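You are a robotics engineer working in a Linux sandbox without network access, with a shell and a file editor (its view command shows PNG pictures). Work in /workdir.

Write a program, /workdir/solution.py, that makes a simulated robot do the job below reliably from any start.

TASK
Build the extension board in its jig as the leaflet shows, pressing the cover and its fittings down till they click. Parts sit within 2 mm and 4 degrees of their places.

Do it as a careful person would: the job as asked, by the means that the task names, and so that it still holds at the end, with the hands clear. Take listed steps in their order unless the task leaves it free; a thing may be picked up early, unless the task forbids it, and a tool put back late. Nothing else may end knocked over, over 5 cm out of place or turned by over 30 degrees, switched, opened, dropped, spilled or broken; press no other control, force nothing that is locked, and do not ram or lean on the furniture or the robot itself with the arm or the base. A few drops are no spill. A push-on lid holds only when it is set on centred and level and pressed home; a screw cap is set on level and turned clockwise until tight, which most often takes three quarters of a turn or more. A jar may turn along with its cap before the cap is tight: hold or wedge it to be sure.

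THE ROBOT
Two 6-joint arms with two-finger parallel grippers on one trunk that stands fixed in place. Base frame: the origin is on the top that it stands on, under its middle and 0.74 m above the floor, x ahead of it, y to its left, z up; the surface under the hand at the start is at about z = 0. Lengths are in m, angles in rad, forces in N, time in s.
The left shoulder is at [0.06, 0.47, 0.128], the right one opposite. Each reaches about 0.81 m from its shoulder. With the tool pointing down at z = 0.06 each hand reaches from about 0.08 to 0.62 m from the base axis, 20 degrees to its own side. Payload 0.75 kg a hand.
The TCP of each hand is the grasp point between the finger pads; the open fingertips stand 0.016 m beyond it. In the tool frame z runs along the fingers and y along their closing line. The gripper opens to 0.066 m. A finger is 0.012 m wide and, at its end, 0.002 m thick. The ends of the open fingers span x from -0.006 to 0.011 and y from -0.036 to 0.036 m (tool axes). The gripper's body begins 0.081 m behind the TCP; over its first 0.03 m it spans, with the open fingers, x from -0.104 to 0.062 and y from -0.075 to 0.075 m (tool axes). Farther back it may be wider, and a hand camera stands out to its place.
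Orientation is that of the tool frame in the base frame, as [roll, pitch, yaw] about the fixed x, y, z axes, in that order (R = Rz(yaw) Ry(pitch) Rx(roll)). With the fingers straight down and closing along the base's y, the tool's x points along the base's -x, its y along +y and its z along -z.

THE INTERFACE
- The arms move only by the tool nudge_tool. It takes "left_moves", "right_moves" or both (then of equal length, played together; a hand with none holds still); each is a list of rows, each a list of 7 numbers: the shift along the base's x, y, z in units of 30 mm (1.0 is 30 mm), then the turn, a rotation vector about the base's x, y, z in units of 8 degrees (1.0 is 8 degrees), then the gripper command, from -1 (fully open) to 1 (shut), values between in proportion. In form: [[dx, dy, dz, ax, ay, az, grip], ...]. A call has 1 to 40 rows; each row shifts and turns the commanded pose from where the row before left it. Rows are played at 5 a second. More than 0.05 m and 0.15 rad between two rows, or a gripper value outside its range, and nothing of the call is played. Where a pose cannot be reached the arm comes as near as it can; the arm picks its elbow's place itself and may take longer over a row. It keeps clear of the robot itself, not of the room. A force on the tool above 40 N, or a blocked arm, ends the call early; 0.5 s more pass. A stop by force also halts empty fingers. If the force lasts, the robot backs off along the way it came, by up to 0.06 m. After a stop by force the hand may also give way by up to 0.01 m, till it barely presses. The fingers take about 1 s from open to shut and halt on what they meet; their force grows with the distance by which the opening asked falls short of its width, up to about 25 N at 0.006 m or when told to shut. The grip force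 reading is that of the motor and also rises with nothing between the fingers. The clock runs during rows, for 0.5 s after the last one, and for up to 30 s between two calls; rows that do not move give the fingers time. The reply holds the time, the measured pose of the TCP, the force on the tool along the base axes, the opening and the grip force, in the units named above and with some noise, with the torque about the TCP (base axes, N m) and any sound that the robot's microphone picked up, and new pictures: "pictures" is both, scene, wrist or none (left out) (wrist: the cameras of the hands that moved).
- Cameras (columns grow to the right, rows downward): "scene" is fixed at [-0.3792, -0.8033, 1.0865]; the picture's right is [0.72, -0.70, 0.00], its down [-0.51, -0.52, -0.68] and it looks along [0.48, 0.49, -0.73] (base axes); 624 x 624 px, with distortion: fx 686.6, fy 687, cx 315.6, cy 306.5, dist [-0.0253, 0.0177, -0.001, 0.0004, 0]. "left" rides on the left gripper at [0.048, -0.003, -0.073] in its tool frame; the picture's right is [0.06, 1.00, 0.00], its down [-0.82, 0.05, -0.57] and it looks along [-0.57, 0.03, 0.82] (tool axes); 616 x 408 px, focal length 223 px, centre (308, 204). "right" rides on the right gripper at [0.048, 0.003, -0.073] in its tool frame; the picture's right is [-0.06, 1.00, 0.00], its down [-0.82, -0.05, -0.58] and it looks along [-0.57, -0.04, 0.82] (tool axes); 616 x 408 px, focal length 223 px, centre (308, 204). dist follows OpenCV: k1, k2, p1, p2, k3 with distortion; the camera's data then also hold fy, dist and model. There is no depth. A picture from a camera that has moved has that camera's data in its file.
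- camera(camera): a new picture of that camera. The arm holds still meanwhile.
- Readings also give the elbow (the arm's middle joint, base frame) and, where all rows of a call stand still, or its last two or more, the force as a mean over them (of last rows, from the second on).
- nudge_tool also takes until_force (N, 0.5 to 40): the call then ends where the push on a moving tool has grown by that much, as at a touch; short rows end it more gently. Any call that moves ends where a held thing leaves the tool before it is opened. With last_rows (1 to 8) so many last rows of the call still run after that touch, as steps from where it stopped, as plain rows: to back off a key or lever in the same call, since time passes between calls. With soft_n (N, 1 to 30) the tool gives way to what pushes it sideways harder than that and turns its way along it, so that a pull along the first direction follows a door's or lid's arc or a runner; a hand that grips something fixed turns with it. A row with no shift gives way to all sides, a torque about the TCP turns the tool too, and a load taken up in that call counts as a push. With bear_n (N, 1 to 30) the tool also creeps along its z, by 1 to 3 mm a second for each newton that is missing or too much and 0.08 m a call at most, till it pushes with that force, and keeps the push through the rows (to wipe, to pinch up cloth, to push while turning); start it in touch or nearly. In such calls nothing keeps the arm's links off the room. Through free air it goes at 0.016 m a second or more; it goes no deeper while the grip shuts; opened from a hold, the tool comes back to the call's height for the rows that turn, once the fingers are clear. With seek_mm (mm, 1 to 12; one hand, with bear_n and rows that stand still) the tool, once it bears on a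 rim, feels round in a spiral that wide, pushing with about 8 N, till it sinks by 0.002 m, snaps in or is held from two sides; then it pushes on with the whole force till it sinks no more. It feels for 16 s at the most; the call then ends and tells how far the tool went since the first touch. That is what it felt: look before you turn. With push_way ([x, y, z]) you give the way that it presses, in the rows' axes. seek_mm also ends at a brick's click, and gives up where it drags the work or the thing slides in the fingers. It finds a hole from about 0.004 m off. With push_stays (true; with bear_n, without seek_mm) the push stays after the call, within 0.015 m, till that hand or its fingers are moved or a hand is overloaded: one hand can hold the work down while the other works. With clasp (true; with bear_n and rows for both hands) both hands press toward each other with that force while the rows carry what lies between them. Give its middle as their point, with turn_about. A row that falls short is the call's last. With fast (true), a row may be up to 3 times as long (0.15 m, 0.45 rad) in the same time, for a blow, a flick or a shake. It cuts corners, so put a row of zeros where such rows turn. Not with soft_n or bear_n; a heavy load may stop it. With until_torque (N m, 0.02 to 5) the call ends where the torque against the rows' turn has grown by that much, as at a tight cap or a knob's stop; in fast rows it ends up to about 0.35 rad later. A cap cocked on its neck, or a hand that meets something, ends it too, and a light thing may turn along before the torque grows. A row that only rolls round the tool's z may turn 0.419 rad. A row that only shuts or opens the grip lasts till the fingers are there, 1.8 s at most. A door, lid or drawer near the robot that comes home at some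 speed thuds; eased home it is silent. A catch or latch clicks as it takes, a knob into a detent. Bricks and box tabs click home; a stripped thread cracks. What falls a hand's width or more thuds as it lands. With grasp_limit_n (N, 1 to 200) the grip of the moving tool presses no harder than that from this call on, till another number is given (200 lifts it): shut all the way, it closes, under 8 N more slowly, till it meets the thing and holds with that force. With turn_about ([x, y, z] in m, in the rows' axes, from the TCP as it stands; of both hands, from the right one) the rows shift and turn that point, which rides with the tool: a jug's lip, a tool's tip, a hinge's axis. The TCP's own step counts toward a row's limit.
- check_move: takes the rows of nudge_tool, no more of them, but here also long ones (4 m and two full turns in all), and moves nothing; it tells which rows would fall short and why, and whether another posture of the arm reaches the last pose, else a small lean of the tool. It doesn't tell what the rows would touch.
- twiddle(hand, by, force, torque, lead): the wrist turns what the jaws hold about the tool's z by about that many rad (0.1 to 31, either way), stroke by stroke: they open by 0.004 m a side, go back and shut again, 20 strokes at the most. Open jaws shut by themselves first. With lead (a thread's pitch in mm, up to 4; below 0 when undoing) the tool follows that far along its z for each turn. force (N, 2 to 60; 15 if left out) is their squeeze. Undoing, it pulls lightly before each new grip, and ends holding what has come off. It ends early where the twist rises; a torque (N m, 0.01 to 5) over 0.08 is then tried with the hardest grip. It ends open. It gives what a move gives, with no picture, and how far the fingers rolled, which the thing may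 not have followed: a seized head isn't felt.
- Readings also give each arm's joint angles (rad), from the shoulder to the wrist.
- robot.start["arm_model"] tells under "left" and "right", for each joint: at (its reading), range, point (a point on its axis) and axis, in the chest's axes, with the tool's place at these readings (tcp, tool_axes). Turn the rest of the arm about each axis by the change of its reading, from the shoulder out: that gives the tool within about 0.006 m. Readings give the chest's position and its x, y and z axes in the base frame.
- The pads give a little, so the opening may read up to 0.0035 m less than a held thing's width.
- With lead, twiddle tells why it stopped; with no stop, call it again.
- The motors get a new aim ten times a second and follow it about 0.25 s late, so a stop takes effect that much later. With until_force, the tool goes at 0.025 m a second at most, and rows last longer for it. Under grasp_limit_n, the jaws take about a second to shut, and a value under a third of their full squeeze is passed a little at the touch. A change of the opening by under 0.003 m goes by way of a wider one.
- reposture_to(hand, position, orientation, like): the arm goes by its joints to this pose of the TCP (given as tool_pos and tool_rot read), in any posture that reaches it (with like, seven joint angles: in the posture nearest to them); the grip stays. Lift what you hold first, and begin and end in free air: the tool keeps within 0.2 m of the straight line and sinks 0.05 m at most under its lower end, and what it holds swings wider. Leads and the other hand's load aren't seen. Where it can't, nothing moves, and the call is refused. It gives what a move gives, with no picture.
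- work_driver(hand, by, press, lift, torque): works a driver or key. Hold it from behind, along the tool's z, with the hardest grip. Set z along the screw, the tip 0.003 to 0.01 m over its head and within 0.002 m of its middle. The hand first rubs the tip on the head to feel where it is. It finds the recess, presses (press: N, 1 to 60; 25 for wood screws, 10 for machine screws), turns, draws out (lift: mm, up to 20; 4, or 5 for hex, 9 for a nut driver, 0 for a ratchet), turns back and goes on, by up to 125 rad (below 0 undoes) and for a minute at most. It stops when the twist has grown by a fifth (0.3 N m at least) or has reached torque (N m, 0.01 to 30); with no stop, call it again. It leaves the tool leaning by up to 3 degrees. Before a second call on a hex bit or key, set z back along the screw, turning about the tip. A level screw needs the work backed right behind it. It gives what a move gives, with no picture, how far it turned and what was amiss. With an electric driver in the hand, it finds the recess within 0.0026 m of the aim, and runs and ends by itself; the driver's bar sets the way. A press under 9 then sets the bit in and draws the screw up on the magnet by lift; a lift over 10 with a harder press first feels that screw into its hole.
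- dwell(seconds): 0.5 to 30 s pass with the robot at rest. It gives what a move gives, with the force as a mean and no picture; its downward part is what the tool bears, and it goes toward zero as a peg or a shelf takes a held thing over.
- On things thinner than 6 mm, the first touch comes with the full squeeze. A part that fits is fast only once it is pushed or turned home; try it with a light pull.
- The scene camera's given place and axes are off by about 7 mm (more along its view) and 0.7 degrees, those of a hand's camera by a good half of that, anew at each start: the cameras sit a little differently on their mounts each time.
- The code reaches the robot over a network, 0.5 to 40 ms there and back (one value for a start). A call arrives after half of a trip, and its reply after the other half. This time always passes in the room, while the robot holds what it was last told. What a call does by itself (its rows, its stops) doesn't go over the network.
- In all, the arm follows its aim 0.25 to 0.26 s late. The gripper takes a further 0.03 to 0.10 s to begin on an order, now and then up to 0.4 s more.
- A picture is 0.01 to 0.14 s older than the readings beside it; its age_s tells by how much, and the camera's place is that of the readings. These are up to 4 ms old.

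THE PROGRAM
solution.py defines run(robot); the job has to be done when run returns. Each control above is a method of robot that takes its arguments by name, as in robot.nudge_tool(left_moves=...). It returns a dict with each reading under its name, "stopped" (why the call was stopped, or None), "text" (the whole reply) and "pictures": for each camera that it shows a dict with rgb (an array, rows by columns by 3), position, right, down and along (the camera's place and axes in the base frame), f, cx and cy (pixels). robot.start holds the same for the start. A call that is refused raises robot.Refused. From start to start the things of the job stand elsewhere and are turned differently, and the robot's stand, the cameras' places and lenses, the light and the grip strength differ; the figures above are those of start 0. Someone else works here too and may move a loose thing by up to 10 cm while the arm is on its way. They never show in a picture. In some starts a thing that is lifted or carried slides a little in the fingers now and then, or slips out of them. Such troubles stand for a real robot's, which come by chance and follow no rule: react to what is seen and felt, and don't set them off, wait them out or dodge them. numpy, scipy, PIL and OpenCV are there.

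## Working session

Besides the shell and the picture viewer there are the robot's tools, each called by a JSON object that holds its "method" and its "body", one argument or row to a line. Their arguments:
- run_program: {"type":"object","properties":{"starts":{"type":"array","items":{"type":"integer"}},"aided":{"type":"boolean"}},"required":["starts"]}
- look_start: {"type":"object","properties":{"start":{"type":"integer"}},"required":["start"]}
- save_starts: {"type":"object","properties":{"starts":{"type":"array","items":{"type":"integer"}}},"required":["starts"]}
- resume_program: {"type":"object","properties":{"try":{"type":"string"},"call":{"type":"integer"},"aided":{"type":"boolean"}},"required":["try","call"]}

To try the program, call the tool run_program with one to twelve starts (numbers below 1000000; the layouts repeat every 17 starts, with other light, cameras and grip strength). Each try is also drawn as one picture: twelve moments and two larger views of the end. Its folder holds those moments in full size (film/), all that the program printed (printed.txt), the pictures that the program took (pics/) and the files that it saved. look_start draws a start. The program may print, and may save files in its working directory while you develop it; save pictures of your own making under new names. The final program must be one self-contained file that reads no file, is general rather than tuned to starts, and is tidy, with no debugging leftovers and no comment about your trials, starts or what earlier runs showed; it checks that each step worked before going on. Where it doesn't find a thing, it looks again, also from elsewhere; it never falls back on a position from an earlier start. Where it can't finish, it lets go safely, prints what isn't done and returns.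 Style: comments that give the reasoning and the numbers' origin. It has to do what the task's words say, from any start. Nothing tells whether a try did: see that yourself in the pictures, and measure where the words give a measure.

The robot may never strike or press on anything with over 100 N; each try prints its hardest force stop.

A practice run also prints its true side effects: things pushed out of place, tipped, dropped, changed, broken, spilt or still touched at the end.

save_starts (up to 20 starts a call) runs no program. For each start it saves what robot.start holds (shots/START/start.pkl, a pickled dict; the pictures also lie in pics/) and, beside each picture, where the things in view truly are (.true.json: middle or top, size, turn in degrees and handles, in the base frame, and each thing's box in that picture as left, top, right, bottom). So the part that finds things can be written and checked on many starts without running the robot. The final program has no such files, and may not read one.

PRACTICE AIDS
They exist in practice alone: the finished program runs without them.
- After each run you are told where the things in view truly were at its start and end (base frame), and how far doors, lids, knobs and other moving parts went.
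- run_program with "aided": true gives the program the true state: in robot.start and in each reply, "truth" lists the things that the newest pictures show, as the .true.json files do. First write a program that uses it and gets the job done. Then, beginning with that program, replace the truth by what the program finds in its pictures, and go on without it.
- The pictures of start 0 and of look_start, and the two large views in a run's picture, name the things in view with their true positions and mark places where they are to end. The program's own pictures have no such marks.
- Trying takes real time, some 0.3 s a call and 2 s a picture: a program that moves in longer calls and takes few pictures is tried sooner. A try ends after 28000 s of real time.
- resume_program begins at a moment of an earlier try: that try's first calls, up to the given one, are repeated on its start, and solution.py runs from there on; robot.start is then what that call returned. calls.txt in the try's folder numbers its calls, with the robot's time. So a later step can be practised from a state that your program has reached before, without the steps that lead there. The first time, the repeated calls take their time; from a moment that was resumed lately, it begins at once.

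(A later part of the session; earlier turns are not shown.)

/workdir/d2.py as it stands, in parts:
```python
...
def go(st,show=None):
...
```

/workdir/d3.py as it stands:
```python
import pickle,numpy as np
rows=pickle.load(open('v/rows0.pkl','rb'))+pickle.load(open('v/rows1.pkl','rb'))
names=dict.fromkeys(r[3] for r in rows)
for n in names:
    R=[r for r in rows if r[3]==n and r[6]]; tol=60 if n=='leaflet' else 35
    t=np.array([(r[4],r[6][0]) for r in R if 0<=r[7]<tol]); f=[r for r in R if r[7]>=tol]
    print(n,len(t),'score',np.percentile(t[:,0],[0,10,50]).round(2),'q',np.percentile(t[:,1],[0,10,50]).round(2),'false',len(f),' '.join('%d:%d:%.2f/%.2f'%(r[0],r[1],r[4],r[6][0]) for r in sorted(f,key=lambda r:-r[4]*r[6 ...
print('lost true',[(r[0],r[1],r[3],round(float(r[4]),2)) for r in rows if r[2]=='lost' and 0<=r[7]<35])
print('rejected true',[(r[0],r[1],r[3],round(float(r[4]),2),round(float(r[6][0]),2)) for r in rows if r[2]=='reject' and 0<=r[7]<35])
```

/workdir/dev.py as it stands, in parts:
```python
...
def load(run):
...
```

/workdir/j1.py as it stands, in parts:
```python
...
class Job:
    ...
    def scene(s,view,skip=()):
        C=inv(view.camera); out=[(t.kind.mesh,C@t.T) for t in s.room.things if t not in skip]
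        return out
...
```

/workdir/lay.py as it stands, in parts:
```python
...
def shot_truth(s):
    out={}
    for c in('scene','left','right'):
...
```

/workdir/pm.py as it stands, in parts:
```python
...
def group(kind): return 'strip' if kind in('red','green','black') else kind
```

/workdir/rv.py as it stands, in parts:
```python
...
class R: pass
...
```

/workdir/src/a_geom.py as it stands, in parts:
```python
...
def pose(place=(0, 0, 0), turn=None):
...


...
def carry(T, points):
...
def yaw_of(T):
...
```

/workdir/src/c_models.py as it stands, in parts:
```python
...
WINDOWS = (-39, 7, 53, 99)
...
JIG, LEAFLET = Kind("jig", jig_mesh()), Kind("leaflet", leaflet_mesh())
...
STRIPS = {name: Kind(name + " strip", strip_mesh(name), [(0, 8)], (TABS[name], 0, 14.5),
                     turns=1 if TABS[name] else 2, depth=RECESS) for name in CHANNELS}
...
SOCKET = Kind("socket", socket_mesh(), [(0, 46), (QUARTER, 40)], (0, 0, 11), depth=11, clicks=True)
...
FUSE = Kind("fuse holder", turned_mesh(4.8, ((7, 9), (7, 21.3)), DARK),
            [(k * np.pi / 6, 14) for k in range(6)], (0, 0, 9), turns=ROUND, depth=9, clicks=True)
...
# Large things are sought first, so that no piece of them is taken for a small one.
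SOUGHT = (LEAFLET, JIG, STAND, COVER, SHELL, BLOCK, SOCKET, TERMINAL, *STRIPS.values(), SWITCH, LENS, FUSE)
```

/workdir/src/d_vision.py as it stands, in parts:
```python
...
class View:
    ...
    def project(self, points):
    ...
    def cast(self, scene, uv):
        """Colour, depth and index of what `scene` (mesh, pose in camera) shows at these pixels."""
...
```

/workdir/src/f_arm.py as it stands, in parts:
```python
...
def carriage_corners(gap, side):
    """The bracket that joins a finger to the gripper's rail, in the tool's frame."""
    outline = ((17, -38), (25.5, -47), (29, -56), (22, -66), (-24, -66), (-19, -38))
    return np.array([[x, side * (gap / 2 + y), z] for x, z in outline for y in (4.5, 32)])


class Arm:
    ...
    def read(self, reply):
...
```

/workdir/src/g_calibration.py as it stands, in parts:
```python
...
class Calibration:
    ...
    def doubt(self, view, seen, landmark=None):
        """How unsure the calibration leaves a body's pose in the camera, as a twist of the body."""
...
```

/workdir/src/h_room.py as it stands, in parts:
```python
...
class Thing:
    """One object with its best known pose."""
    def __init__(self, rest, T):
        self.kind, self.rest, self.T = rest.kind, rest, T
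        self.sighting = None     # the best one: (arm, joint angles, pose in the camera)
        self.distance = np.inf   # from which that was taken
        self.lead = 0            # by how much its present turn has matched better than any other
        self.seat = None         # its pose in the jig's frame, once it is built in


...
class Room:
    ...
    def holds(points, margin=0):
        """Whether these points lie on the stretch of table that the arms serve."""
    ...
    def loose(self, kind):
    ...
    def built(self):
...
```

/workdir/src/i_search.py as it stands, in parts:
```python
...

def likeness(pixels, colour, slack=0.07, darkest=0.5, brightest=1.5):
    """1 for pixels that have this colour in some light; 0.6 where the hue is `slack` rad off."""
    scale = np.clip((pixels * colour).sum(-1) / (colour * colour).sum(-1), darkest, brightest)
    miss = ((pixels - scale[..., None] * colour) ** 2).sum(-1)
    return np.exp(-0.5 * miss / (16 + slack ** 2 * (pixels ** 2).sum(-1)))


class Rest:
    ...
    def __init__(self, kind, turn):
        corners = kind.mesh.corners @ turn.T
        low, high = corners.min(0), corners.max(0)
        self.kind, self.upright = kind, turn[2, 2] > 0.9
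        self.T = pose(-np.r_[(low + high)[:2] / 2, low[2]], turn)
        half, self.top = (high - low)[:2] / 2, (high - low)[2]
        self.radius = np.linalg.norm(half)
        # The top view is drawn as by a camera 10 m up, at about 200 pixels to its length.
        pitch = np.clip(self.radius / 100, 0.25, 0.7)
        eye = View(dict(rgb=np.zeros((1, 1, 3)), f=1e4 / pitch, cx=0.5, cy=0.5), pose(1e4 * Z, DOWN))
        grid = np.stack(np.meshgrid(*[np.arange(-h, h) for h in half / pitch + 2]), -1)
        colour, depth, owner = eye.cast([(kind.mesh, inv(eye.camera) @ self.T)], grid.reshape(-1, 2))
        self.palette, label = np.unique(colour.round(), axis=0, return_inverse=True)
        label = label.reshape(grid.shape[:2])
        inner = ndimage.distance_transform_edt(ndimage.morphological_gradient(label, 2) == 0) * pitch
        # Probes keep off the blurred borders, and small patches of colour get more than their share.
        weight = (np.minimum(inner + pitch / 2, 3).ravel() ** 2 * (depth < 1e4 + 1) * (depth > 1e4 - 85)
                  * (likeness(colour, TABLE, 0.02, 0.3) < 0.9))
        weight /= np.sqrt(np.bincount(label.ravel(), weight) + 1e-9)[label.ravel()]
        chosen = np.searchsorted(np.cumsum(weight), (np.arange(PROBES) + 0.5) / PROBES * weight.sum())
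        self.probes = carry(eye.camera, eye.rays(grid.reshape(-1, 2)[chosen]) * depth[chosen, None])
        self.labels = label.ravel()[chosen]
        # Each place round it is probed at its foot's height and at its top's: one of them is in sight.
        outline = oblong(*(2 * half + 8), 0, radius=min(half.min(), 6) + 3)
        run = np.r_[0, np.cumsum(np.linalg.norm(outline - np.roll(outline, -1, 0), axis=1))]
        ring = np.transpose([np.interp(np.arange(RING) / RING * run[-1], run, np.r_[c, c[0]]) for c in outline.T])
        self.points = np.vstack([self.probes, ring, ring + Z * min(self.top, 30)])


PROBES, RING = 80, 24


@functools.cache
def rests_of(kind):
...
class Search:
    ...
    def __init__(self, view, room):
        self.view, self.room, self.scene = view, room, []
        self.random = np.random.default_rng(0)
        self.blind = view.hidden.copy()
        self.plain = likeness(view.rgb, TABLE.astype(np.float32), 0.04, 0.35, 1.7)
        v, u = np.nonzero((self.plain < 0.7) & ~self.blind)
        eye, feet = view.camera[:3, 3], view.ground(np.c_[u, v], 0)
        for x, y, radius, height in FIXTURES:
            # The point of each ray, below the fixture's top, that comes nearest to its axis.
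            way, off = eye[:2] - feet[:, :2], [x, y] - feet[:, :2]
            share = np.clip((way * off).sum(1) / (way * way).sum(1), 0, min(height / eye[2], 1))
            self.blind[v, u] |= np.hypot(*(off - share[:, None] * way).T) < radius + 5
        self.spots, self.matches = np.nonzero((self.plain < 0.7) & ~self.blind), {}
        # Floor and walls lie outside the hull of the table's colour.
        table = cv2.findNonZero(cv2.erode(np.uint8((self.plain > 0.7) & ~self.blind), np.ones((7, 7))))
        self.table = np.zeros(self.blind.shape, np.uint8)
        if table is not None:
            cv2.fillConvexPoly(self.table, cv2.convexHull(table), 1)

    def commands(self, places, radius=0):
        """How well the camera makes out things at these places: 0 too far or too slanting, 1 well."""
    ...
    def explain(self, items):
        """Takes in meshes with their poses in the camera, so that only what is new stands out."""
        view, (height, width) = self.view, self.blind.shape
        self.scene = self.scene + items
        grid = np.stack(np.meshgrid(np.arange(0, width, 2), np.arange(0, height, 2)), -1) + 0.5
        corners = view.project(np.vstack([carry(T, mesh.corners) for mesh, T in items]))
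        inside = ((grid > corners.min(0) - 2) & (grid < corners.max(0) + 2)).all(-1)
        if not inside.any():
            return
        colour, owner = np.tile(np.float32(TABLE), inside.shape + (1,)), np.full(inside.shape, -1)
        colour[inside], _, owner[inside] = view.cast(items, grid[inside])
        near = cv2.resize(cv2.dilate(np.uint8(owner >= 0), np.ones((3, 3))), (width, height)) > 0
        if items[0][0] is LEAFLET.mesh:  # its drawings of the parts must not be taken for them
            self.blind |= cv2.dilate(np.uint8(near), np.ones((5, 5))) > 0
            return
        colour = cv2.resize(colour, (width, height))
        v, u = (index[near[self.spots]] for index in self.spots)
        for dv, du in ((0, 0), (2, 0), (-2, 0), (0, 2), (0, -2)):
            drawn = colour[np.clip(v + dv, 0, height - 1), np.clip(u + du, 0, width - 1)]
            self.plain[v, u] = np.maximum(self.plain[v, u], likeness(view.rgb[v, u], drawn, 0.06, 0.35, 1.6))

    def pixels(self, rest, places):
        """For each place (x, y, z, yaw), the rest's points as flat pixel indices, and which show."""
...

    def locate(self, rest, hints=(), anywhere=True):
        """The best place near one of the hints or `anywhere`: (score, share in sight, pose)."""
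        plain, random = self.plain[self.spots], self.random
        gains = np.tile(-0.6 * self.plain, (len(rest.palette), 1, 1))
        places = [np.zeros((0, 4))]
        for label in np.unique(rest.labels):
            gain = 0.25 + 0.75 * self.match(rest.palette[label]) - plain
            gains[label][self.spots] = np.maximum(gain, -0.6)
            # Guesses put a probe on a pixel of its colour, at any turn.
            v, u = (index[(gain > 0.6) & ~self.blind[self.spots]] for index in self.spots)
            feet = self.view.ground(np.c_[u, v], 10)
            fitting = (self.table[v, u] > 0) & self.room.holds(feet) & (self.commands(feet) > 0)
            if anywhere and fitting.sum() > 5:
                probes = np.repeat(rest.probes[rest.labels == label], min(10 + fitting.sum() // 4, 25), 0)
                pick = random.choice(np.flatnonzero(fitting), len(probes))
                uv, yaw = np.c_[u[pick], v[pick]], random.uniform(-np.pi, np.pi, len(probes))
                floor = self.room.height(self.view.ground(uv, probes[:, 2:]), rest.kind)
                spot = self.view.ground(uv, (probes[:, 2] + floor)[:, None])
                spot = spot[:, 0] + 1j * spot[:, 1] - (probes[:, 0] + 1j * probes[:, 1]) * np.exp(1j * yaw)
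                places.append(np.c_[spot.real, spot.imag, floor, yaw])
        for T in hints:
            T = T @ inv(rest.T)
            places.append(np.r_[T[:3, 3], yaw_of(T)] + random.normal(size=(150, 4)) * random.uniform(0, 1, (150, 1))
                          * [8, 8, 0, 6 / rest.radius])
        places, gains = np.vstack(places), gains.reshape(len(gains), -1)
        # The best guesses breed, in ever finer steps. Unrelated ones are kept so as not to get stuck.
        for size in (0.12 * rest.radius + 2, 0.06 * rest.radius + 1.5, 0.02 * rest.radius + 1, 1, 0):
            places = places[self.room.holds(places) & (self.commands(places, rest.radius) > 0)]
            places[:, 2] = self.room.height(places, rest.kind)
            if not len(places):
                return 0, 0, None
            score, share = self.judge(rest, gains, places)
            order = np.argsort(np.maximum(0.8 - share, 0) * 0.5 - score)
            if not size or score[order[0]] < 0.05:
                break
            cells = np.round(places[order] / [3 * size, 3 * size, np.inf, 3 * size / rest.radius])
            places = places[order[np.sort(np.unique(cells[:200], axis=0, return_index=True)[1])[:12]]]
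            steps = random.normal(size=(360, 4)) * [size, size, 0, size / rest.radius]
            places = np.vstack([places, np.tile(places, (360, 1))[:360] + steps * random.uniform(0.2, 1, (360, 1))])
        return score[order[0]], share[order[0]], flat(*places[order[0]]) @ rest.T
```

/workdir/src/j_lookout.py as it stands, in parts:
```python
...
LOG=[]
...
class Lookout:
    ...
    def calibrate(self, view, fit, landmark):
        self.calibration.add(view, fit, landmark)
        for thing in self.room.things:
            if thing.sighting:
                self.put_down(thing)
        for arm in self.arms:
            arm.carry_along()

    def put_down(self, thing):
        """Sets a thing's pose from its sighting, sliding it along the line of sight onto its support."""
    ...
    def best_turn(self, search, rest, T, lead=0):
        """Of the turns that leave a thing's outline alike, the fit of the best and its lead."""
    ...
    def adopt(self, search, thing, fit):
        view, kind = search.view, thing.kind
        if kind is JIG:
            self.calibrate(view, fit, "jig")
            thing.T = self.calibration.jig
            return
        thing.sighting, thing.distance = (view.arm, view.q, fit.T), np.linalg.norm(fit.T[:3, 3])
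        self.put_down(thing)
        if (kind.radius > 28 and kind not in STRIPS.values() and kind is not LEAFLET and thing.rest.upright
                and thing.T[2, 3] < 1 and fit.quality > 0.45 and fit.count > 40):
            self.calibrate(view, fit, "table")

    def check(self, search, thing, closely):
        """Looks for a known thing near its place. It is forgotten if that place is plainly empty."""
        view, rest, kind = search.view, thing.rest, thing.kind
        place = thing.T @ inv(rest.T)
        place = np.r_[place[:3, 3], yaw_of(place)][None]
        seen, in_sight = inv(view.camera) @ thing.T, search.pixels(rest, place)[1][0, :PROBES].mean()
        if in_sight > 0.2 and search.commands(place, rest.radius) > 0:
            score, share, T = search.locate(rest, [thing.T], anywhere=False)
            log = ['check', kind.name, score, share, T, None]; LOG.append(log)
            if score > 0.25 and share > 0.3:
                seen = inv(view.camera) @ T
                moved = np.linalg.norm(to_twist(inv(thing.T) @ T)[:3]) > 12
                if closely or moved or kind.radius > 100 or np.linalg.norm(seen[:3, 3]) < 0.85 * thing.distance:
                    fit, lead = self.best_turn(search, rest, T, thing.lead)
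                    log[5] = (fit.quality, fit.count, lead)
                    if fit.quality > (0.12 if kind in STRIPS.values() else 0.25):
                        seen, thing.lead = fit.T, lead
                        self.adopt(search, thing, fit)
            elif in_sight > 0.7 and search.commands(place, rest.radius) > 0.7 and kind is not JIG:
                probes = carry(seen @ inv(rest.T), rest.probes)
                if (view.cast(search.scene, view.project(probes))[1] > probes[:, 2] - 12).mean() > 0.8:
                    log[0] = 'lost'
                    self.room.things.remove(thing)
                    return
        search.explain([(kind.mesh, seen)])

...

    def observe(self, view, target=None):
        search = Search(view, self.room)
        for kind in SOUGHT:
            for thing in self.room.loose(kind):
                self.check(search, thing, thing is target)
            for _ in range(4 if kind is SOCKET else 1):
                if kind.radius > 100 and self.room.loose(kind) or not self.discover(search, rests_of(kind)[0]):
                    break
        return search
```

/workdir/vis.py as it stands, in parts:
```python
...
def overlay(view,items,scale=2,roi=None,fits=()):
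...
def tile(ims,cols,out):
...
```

View /workdir/v/a.png

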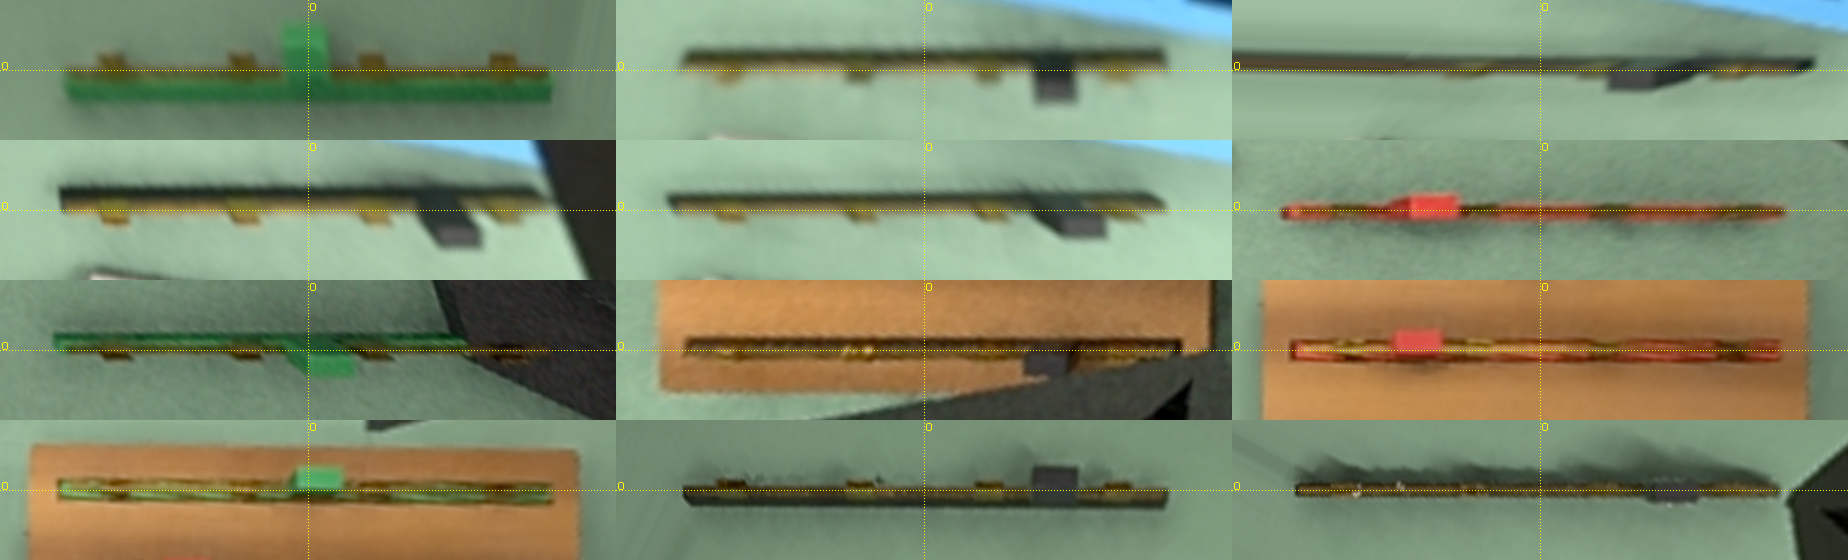

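```bash
cd /workdir; export OMP_NUM_THREADS=1 OPENBLAS_NUM_THREADS=1; python - <<'E'
def sub(p,a,b,n=1):
    s=open(p).read(); assert a in s,(p,a); open(p,'w').write(s.replace(a,b,n))
p='src/i_search.py'
sub(p,'''        weight = (np.minimum(inner + pitch / 2, 3).ravel() ** 2 * (depth < 1e4 + 1) * (depth > 1e4 - 85)
                  * (likeness(colour, TABLE, 0.02, 0.3) < 0.9))
''','''        height = np.where(owner == 0, 1e4 - depth, np.inf)
        weight = (np.minimum(inner + pitch / 2, 3).ravel() ** 2 * np.exp(np.minimum(height, 25) / 10)
                  * (height < 85) * (likeness(colour, TABLE, 0.02, 0.3) < 0.9))
''')
sub(p,"0.04, 0.35, 1.7)","0.033, 0.42, 1.7)")
sub(p,"darkest=0.5, brightest=1.5","darkest=0.5, brightest=1.7")
sub(p,'''    def locate(self, rest, hints=(), anywhere=True):
        """The best place near one of the hints or `anywhere`: (score, share in sight, pose)."""
''','''    def locate(self, rest, least_share, near=None, within=8, tried=()):
        """The best place, anywhere or `within` so many mm of a pose: (score, share in sight, pose)."""
''')
sub(p,"if anywhere and fitting.sum() > 5:","if near is None and fitting.sum() > 5:")
sub(p,'''        for T in hints:
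            T = T @ inv(rest.T)
            places.append(np.r_[T[:3, 3], yaw_of(T)] + random.normal(size=(150, 4)) * random.uniform(0, 1, (150, 1))
                          * [8, 8, 0, 6 / rest.radius])
''','''        if near is not None:
            places.append(rest.place(near) + random.normal(size=(400, 4)) * random.uniform(0, 1, (400, 1))
                          * [within, within, 0, 0.1])
''')
sub(p,'''                uv, yaw = np.c_[u[pick], v[pick]], random.uniform(-np.pi, np.pi, len(probes))
''','''                uv, yaw = np.c_[u[pick], v[pick]], random.uniform(-np.pi, np.pi, len(probes))
                if rest.kind is LEAFLET:  # it faces the robot
                    yaw = yaw / 6 - QUARTER
''')
sub(p,'''            places = places[self.room.holds(places) & (self.commands(places, rest.radius) > 0)]
''','''            places = places[self.room.holds(places) & (self.commands(places, rest.radius) > 0)]
            for T in tried:
                places = places[np.linalg.norm(places - rest.place(T), axis=1) > 25]
''')
sub(p,"np.maximum(0.8 - share, 0) * 0.5 - score","np.maximum(least_share + 0.05 - share, 0) * 2 - 0.2 * share - score")
sub(p,'''

PROBES, RING = 80, 24
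''','''
    def place(self, T):
        """(x, y, z, yaw) of the spot that the thing lies on at pose T."""
        spot = T @ inv(self.T)
        return np.r_[spot[:3, 3], yaw_of(spot)]


PROBES, RING = 80, 24
''')
p='src/j_lookout.py'
s=open(p).read(); i=s.index('    def check('); j=s.index('    def observe(')
s=s[:i]+'''    def convincing(self, search, kind, score, fit):
        """Limits lie between the values of true things and of what they can be mistaken for."""
        if kind in STRIPS.values():  # thin, and its brass glints
            return fit.quality > 0.12 and score + fit.quality > 0.6
        return fit.quality > {JIG: 0.35, FUSE: 0.45, BLOCK: 0.4}.get(kind, 0.3) and score + fit.quality > 0.85

    def check(self, search, thing, closely):
        """Looks for a known thing near its place. It is forgotten if that place is plainly empty."""
        view, rest, kind = search.view, thing.rest, thing.kind
        place, seen = rest.place(thing.T)[None], inv(view.camera) @ thing.T
        in_sight, command = search.pixels(rest, place)[1][0, :PROBES].mean(), search.commands(place, rest.radius)
        if in_sight > 0.2 and command > 0:
            error = np.sqrt(np.trace(self.calibration.doubt(view, seen, "jig")[:3, :3])) if self.jig else 20
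            within = min(6 + 1.5 * error + thing.distance / 80, 40)
            score, share, T = search.locate(rest, min(0.8 * in_sight, 0.6), thing.T, within)
            log = ['check', kind.name, score, share, T, None]; LOG.append(log)
            shift = np.linalg.norm((T - thing.T)[:3, 3]) if score > 0.2 else np.inf
            if shift < 2.5 * within:
                found = inv(view.camera) @ T
                if shift < 5 and score > 0.4:
                    seen = found
                if share > 0.3 and (closely or shift > 8 or score < 0.4 or kind.radius > 100
                                    or np.linalg.norm(found[:3, 3]) < 0.85 * thing.distance):
                    fit, lead = self.best_turn(search, rest, T, thing.lead)
                    log[5] = (fit.quality, fit.count, lead)
                    if self.convincing(search, kind, score, fit):
                        seen, thing.lead = fit.T, lead
                        self.adopt(search, thing, fit)
                    elif fit.quality < 0.3:
                        shift = np.inf
            if shift >= 2.5 * within and in_sight > 0.7 and command > 0.7 and kind is not JIG:
                probes = carry(seen @ inv(rest.T), rest.probes)
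                if (view.cast(search.scene, view.project(probes))[1] > probes[:, 2] - 12).mean() > 0.8:
                    log[0] = 'lost'
                    self.room.things.remove(thing)
                    return
        search.explain([(kind.mesh, seen)])

    def discover(self, search, rest):
        """Looks for a thing that is not known yet, and tells whether one was found."""
        kind, tried = rest.kind, []
        least_share = 0.3 if kind is LEAFLET else 0.5 if kind.radius > 80 else 0.8
        for _ in range(3):
            score, share, T = search.locate(rest, least_share, tried=tried)
            if score < 0.25:
                break
            tried.append(T)
            if share < least_share:
                continue
            fit, lead = self.best_turn(search, rest, T)
            log = ['reject', kind.name, score, share, T, (fit.quality, fit.count, lead)]; LOG.append(log)
            if self.convincing(search, kind, score, fit) and (kind is not JIG or lead > 1):
                log[0] = 'new'
                thing = Thing(rest, search.view.camera @ fit.T)
                thing.lead = lead
                self.room.things.append(thing)
                if kind is JIG:
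                    self.jig, self.calibration.state[24:] = thing, (*thing.T[:2, 3], yaw_of(thing.T))
                self.adopt(search, thing, fit)
                search.explain([(kind.mesh, fit.T)])
                return True
        return False

'''+s[j:]
s=s.replace('''        if kind is JIG:
            self.calibrate(view, fit, "jig")
            thing.T = self.calibration.jig
            return
        thing.sighting, thing.distance = (view.arm, view.q, fit.T), np.linalg.norm(fit.T[:3, 3])
''','''        thing.distance = np.linalg.norm(fit.T[:3, 3])
        if kind is JIG:
            self.calibrate(view, fit, "jig")
            return
        thing.sighting = view.arm, view.q, fit.T
''').replace('''            if thing.sighting:
                self.put_down(thing)
''','''            if thing.sighting:
                self.put_down(thing)
            elif thing is self.jig:
                thing.T = self.calibration.jig
''')
open(p,'w').write(s)
s=open('d3.py').read()
s=s.replace("if r[7]>=tol]","if r[7]>=tol and r[2]=='new']"); open('d3.py','w').write(s)
E
(python d2.py 1,2,3,4 0 & python d2.py 5,7,8,9 1; wait); python d3.py
```

```text
1 18s missing ['red strip'] odd ['black strip d91 y-180 @417,-453', 'black strip d822 y122 @576,320', 'black strip d1019 y-60 @156,462', 'black strip d592 y34 @126,-37', 'black strip d724 y-86 @142,133', 'black strip d486 y123 @354,-33', 'black strip d340 y120 @159,-461', 'black strip d506 y-70 @106,-176', 'fuse holder d354 y1 @117,-86']
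2 16s missing [] odd ['black strip d322 y104 @117,55', 'black strip d914 y21 @542,526', 'black strip d808 y-120 @125,541', 'black strip d87 y180 @108,-183', 'black strip d166 y-161 @174,-126']
3 19s missing [] odd ['switch d7 y-179 @406,225', 'fuse holder d317 y-8 @178,263', 'black strip d445 y50 @501,0', 'black strip d803 y-152 @121,559', 'black strip d138 y164 @153,-380']
4 16s missing [] odd ['black strip d406 y172 @167,-442', 'black strip d677 y-8 @160,426', 'black strip d449 y-98 @68,-367', 'black strip d203 y-104 @382,7']
5 16s missing ['green strip', 'pilot lens'] odd ['black strip d568 y-3 @142,-22', 'black strip d577 y-4 @460,59', 'black strip d770 y88 @579,236', 'black strip d126 y87 @530,-581', 'black strip d267 y90 @165,-439']
7 19s missing [] odd ['black strip d798 y-108 @639,411', 'black strip d737 y117 @129,546', 'black strip d553 y72 @634,-383', 'black strip d432 y79 @142,240', 'black strip d331 y4 @395,-15', 'black strip d284 y72 @160,-472', 'black strip d128 y85 @99,-64']
8 18s missing [] odd ['black strip d651 y-163 @154,380', 'black strip d490 y162 @124,197', 'black strip d228 y18 @161,-383']
9 17s missing [] odd ['black strip d982 y-93 @580,627', 'black strip d679 y-46 @136,397', 'black strip d720 y179 @159,439', 'black strip d396 y9 @99,104', 'black strip d269 y-118 @461,-214', 'black strip d549 y-16 @244,269', 'black strip d172 y-1 @160,-446', 'black strip d152 y-1 @160,-425']
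leaflet 61 score [0.54 0.58 0.72] q [0.06 0.37 0.49] false 0 
jig 86 score [0.31 0.55 0.71] q [0.03 0.38 0.52] false 0 
cover 61 score [0.22 0.36 0.72] q [0.44 0.53 0.61] false 0 
shell 40 score [0.53 0.72 0.87] q [0.31 0.59 0.72] false 2 9:11:0.53/0.43 7:7:0.43/0.49
small parts stand 17 score [0.42 0.76 0.8 ] q [0.23 0.53 0.62] false 0 
socket 64 score [0.35 0.72 0.86] q [0.16 0.51 0.61] false 4 9:0:0.82/0.57 9:13:0.59/0.42 4:7:0.54/0.41 9:10:0.50/0.40
black strip 9 score [0.33 0.33 0.51] q [0.29 0.32 0.4 ] false 75 7:20:0.51/0.37 3:18:0.58/0.30 3:11:0.51/0.33 8:20:0.59/0.28 4:19:0.52/0.31
switch 17 score [0.32 0.61 0.7 ] q [0.4  0.44 0.61] false 0 
fuse holder 23 score [0.3  0.56 0.83] q [0.2  0.58 0.69] false 2 1:25:0.75/0.49 4:0:0.55/0.60
strip stand 57 score [0.71 0.74 0.8 ] q [0.34 0.41 0.51] false 0 
red strip 22 score [0.23 0.28 0.51] q [0.14 0.17 0.35] false 1 9:0:0.61/0.53
green strip 18 score [0.34 0.38 0.55] q [0.17 0.19 0.29] false 0 
terminal block 23 score [0.22 0.25 0.38] q [0.08 0.23 0.56] false 0 
pilot lens 24 score [0.5  0.64 0.85] q [0.28 0.33 0.49] false 0 
lost true [(1, 25, 'red strip', 0.37), (5, 21, 'red strip', 0.23), (5, 25, 'green strip', 0.36), (7, 8, 'fuse holder', 0.01)]
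rejected true [(1, 0, 'switch', 0.32, 0.52), (1, 25, 'red strip', 0.36, 0.18), (2, 12, 'pilot lens', 0.5, 0.33), (3, 19, 'red strip', 0.27, 0.17), (3, 25, 'red strip', 0.28, 0.14), (5, 0, 'green strip', 0.41, 0.17), (5, 8, 'terminal block', 0.36, 0.08), (5, 11, 'terminal block', 0.34, 0.14), (5, 18, 'socket', 0.43, 0.16), (5, 20, 'fuse holder', 0.57, 0.2), (5, 25, 'green strip', 0.38, 0.19), (7, 0, 'jig', 0.44, 0.16), (7, 8, 'jig', 0.54, 0.21), (7, 8, 'jig', 0.32, 0.18), (7, 8, 'jig', 0.31, 0.03), (8, 0, 'fuse holder', 0.76, 0.37), (8, 22, 'green strip', 0.34, 0.25), (9, 0, 'small parts stand', 0.42, 0.23)]
```

```bash
cd /workdir; export OMP_NUM_THREADS=1 OPENBLAS_NUM_THREADS=1; python - <<'E'
def sub(p,a,b,n=1):
    s=open(p).read(); assert a in s,(p,a); open(p,'w').write(s.replace(a,b,n))
p='src/i_search.py'
sub(p,'''    def locate(self''','''    def weakest(self, rest, T):
        """How well the least matching of a thing's main colours shows at this pose."""
        index, shown = (a[0, :PROBES] for a in self.pixels(rest, rest.place(T)[None]))
        match = likeness(self.view.rgb.reshape(-1, 3)[index], rest.palette[rest.labels])
        groups = [match[shown & (rest.labels == label)] for label in range(len(rest.palette))]
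        return min([group.mean() for group in groups if len(group) >= 12] or [0])

    def locate(self''')
p='src/j_lookout.py'
sub(p,"(fit.quality, fit.count, lead)]; LOG","(fit.quality, fit.count, lead, search.weakest(rest,T))]; LOG")
sub(p,"log[5] = (fit.quality, fit.count, lead)","log[5] = (fit.quality, fit.count, lead, search.weakest(rest,T))")
sub(p,"0.3 if kind is LEAFLET else 0.5 if kind.radius > 80 else 0.8","0.3 if kind is LEAFLET else 0.5 if kind.radius > 100 else 0.75")
E
(python d2.py 1,2,3,4 0 & python d2.py 5,7,8,9 1; wait) | cut -c1-150; python - <<'E'
import pickle,numpy as np
rows=pickle.load(open('v/rows0.pkl','rb'))+pickle.load(open('v/rows1.pkl','rb'))
for n in dict.fromkeys(r[3] for r in rows):
    R=[r for r in rows if r[3]==n and r[6] and r[5]>.7]; tol=60
    t=np.array([(r[4],r[6][0],r[6][3]) for r in R if 0<=r[7]<tol]); f=[r for r in R if r[7]>=tol and r[6][0]>.15]
    print(n,len(t),'weak',np.percentile(t[:,2],[0,10,50]).round(2),'false',len(f),' '.join('%.2f/%.2f/%.2f'%(r[4],r[6][0],r[6][3]) for r in sorted(f,key=lambda r:-r[4]-r[6][0])[:7]))
    if 'strip' in n and 'stand' not in n: print('   true',' '.join('%.2f/%.2f/%.2f'%tuple(a) for a in t[np.argsort(t[:,0]+t[:,1])[:9]]))
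E
```

```text
5 16s missing ['green strip', 'pilot lens'] odd []
7 17s missing [] odd ['black strip d414 y81 @142,222', 'black strip d259 y72 @160,-446']
8 17s missing [] odd ['black strip d480 y22 @102,174', 'black strip d497 y160 @131,208', 'fuse holder d234 y-12 @169,281', 'black strip d335 y24 @126,
9 16s missing [] odd ['black strip d767 y-1 @160,487', 'black strip d551 y-12 @242,270']
1 18s missing ['red strip'] odd ['fuse holder d230 y-6 @583,232', 'black strip d791 y95 @189,230', 'black strip d591 y129 @110,-51']
2 15s missing [] odd ['black strip d87 y180 @109,-183']
3 18s missing [] odd ['fuse holder d317 y7 @178,263', 'black strip d625 y162 @523,241', 'black strip d92 y179 @102,-156']
4 16s missing ['red strip'] odd ['black strip d663 y-8 @163,412', 'black strip d142 y13 @440,-36', 'black strip d390 y172 @166,-414']
leaflet 9 weak [0.1  0.27 0.38] false 0 
jig 31 weak [0.2  0.44 0.71] false 0 
cover 26 weak [0.21 0.51 0.84] false 0 
shell 19 weak [0.36 0.72 0.94] false 0 
small parts stand 15 weak [0.04 0.06 0.17] false 15 0.47/0.35/0.02 0.44/0.37/0.00 0.48/0.33/0.00 0.43/0.36/0.00 0.38/0.32/0.00 0.40/0.30/0.00 0.44/0.25/0.12
socket 59 weak [0.   0.   0.36] false 26 0.59/0.42/0.00 0.59/0.41/0.00 0.50/0.41/0.00 0.41/0.49/0.45 0.50/0.35/0.00 0.59/0.26/0.00 0.46/0.28/0.00
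black strip 13 weak [0.01 0.02 0.25] false 57 0.54/0.20/0.00 0.44/0.26/0.00 0.45/0.25/0.34 0.42/0.26/0.00 0.37/0.32/0.00 0.48/0.20/0.20 0.44/0.24/0.00
   true 0.34/0.04/0.01 0.33/0.29/0.54 0.51/0.35/0.51 0.37/0.55/0.17 0.36/0.57/0.02 0.30/0.63/0.03 0.34/0.60/0.03 0.37/0.60/0.05 0.67/0.33/0.47
switch 16 weak [0.11 0.18 0.4 ] false 8 0.25/0.39/0.00 0.37/0.21/0.00 0.32/0.19/0.00 0.32/0.18/0.04 0.26/0.19/0.00 0.25/0.16/0.00 0.26/0.15/0.00
fuse holder 26 weak [0.31 0.76 0.93] false 167 0.85/0.47/0.89 0.86/0.30/0.84 0.84/0.28/0.83 0.76/0.35/0.72 0.92/0.16/0.92 0.77/0.30/0.73 0.79/0.28/0.75
strip stand 23 weak [0.27 0.34 0.57] false 0 
red strip 18 weak [0.  0.  0.3] false 14 0.45/0.38/0.32 0.40/0.37/0.22 0.32/0.39/0.11 0.33/0.26/0.00 0.25/0.27/0.04 0.32/0.18/0.00 0.27/0.24/0.00
   true 0.27/0.14/0.00 0.26/0.17/0.00 0.27/0.17/0.00 0.37/0.18/0.39 0.37/0.20/0.32 0.33/0.28/0.12 0.43/0.22/0.13 0.50/0.16/0.36 0.33/0.39/0.13
green strip 13 weak [0.05 0.1  0.34] false 4 0.25/0.32/0.00 0.33/0.20/0.00 0.27/0.25/0.00 0.26/0.23/0.00
   true 0.41/0.17/0.24 0.43/0.18/0.05 0.36/0.26/0.34 0.49/0.21/0.43 0.57/0.23/0.33 0.55/0.25/0.35 0.55/0.33/0.08 0.46/0.51/0.53 0.61/0.45/0.15
terminal block 22 weak [0.01 0.03 0.11] false 0 
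pilot lens 23 weak [0.25 0.59 0.79] false 4 0.40/0.15/0.27 0.26/0.24/0.03 0.30/0.17/0.37 0.26/0.19/0.00
```

```bash
cd /workdir; export OMP_NUM_THREADS=1; cat > d5.py <<'E'
from d2 import *
ims=[]
def discover(self,search,rest,orig=Lookout.discover):
    k=rest.kind; n=len(LOG); r=orig(self,search,rest)
    if r:
        t=self.room.things[-1]; U=[U for kk,U in TR if kk is k]
        if U and min(np.linalg.norm((t.T-u)[:2,3]) for u in U)>60:
            v=search.view; seen=search.scene[-1][1]; c=v.project(carry(seen,[0,0,10])); old=v.rgb.copy(); v.rgb[search.blind]=v.rgb[search.blind]*.6+[70,0,70]
            x,y=np.clip(c-[90,60],0,v.size-[180,120])
            im=overlay(v,search.scene[-1:],2,(x,y,x+180,y+120)); v.rgb=old; cv2.putText(im,'%d %s %.2f %.2f'%(st,k.name,LOG[-1][2],LOG[-1][5][0]),(3,18),0,.6,(0,255,255),2); ims.append(im)
    return r
Lookout.discover=discover
for st in(1,2,3,4,8): TR=shot_truth(st); go(st)
tile(ims[:20],5,'v/a.png')
E
python d5.py >/dev/null
```

```text
(no output)
```

View /workdir/v/a.png

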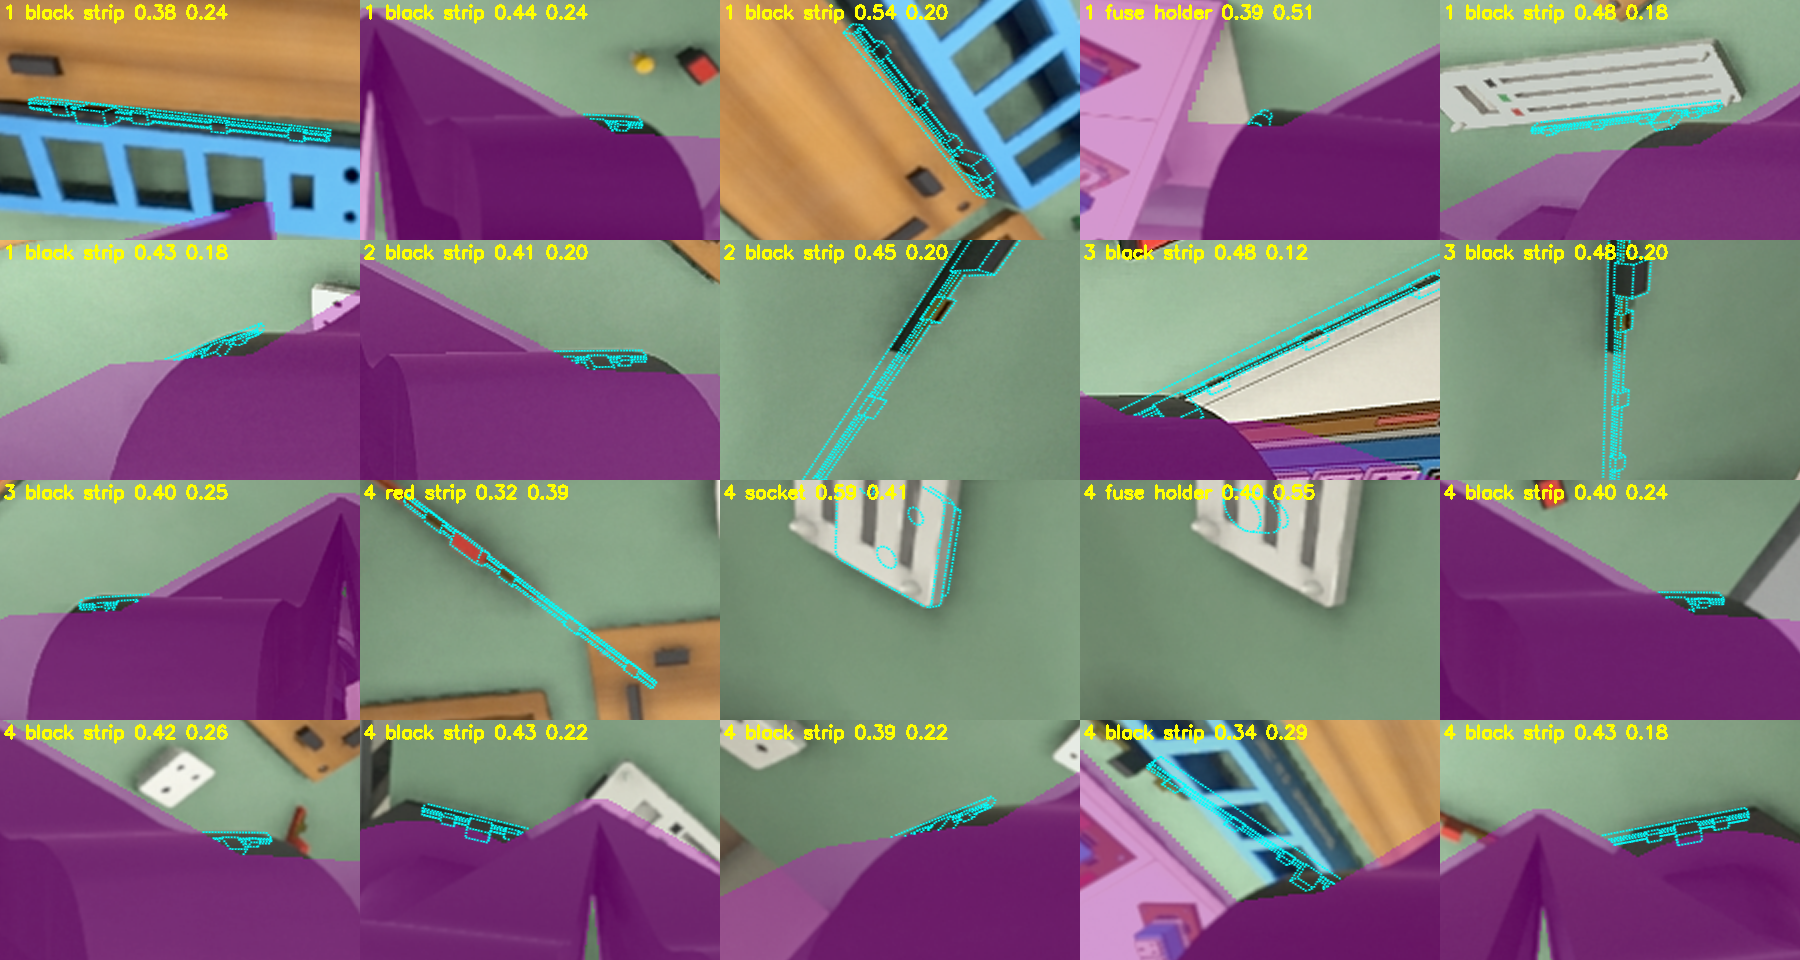

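```bash
cd /workdir; export OMP_NUM_THREADS=1 OPENBLAS_NUM_THREADS=1; python - <<'E'
def sub(p,a,b,n=1):
    s=open(p).read(); assert a in s,(p,a); open(p,'w').write(s.replace(a,b,n))
p='src/i_search.py'
s=open(p).read(); i=s.index('    def weakest'); j=s.index('    def locate'); open(p,'w').write(s[:i]+s[j:])
sub(p,'''        self.spots, self.matches = np''','''        # The robot's outline is known only roughly, so whatever dark adjoins it is left out too.
        self.blind |= ndimage.binary_dilation(self.blind, iterations=12, mask=(view.rgb.max(2) < 75) & (self.plain < 0.7))
        self.spots, self.matches = np''')
sub(p,'''            self.plain[v, u] = np.maximum(self.plain[v, u], likeness(view.rgb[v, u], drawn, 0.06, 0.35, 1.6))
''','''            self.plain[v, u] = np.maximum(self.plain[v, u], likeness(view.rgb[v, u], drawn, 0.06, 0.3, 1.6))
        self.plain[v, u] = np.maximum(self.plain[v, u], view.rgb[v, u].max(1) < 35)  # deep shadow
''')
sub(p,"np.uint8(owner >= 0), np.ones((3, 3))","np.uint8(owner >= 0), np.ones((5, 5))")
sub(p,"self.blind |= cv2.dilate(np.uint8(near), np.ones((5, 5))) > 0","self.blind |= near")
sub(p,"np.exp(np.minimum(height, 25) / 10)","np.exp(np.minimum(height, 25) / 20)")
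sub(p,'''            steps = random''','''            # Copies turned end for end about the topmost probes keep a tab in place.
            pivot = rest.probes[rest.probes[:, 2] > rest.probes[:, 2].max() - 1, :2].mean(0) @ [1, 1j]
            shift = 2 * pivot * np.exp(1j * places[:3, 3])
            places = np.vstack([places, places[:3] + np.c_[shift.real, shift.imag, 0 * shift.real, np.pi + 0 * shift.real]])
            steps = random''')
p='src/j_lookout.py'
sub(p,", search.weakest(rest,T))",")",2)
sub(p,'''            return fit.quality > 0.12 and score + fit.quality > 0.6
''','''            return fit.quality > 0.12 and score + fit.quality > (0.62 if kind is STRIPS["black"] else 0.5)
''')
sub(p,"elif fit.quality < 0.3:","elif fit.quality < 0.3 and score < 0.5:")
sub(p,'''            if self.convincing(search, kind, score, fit) and (kind is not JIG or lead > 1):
''','''            # One more than there should be is either one that has been moved, or the truer find.
            known = self.room.loose(kind) + [thing for thing in self.room.built() if thing.kind is kind]
            welcome = len(known) < COUNTS[kind] or any(
                np.linalg.norm((thing.T - T)[:2, 3]) < 130 or thing.merit < score + fit.quality
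                for thing in self.room.loose(kind))
            if welcome and self.convincing(search, kind, score, fit) and (kind is not JIG or lead > 1):
''')
sub(p,"thing.lead = lead\n                self.room","thing.lead, thing.merit = lead, score + fit.quality\n                self.room")
sub(p,"seen, thing.lead = fit.T, lead","seen, thing.lead, thing.merit = fit.T, lead, max(thing.merit, score + fit.quality)")
sub('src/h_room.py','''        self.lead = 0 ''','''        self.merit = 0           # how well it has matched at best
        self.lead = 0 ''')
sub('src/c_models.py','''LENS, FUSE)
''','''LENS, FUSE)
COUNTS = {kind: len(WINDOWS) if kind is SOCKET else 1 for kind in SOUGHT}
''')
sub('src/f_arm.py',"for y in (4.5, 32)","for y in (4.5, 35)")
E
(python d2.py 1,2,3,4 0 & python d2.py 5,7,8,9 1; wait) | cut -c1-200; python d3.py | tail -2
```

```text
5 11s missing ['pilot lens'] odd ['red strip d6 y-179 @140,-302']
7 14s missing ['terminal block'] odd ['switch d3 y179 @401,432']
8 13s missing [] odd ['shell d35 y0 @270,234']
9 14s missing ['black strip'] odd []
1 13s missing [] odd []
2 12s missing [] odd []
3 15s missing [] odd ['fuse holder d317 y-13 @178,262']
4 14s missing ['red strip'] odd ['shell d24 y0 @151,240']
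lost true [(7, 15, 'fuse holder', 0.0), (9, 9, 'pilot lens', -0.01)]
rejected true [(2, 12, 'pilot lens', 0.51, 0.32), (3, 19, 'red strip', 0.27, 0.11), (3, 25, 'red strip', 0.31, 0.14), (5, 0, 'socket', 0.41, 0.27), (5, 8, 'terminal block', 0.36, 0.08), (5, 11, 'terminal block', 0.33, 0.17), (5, 18, 'socket', 0.48, 0.28), (7, 8, 'jig', 0.46, 0.25), (7, 10, 'terminal block', 0.38, 0.47), (8, 0, 'fuse holder', 0.76, 0.35), (8, 0, 'black strip', 0.28, 0.3)]
```

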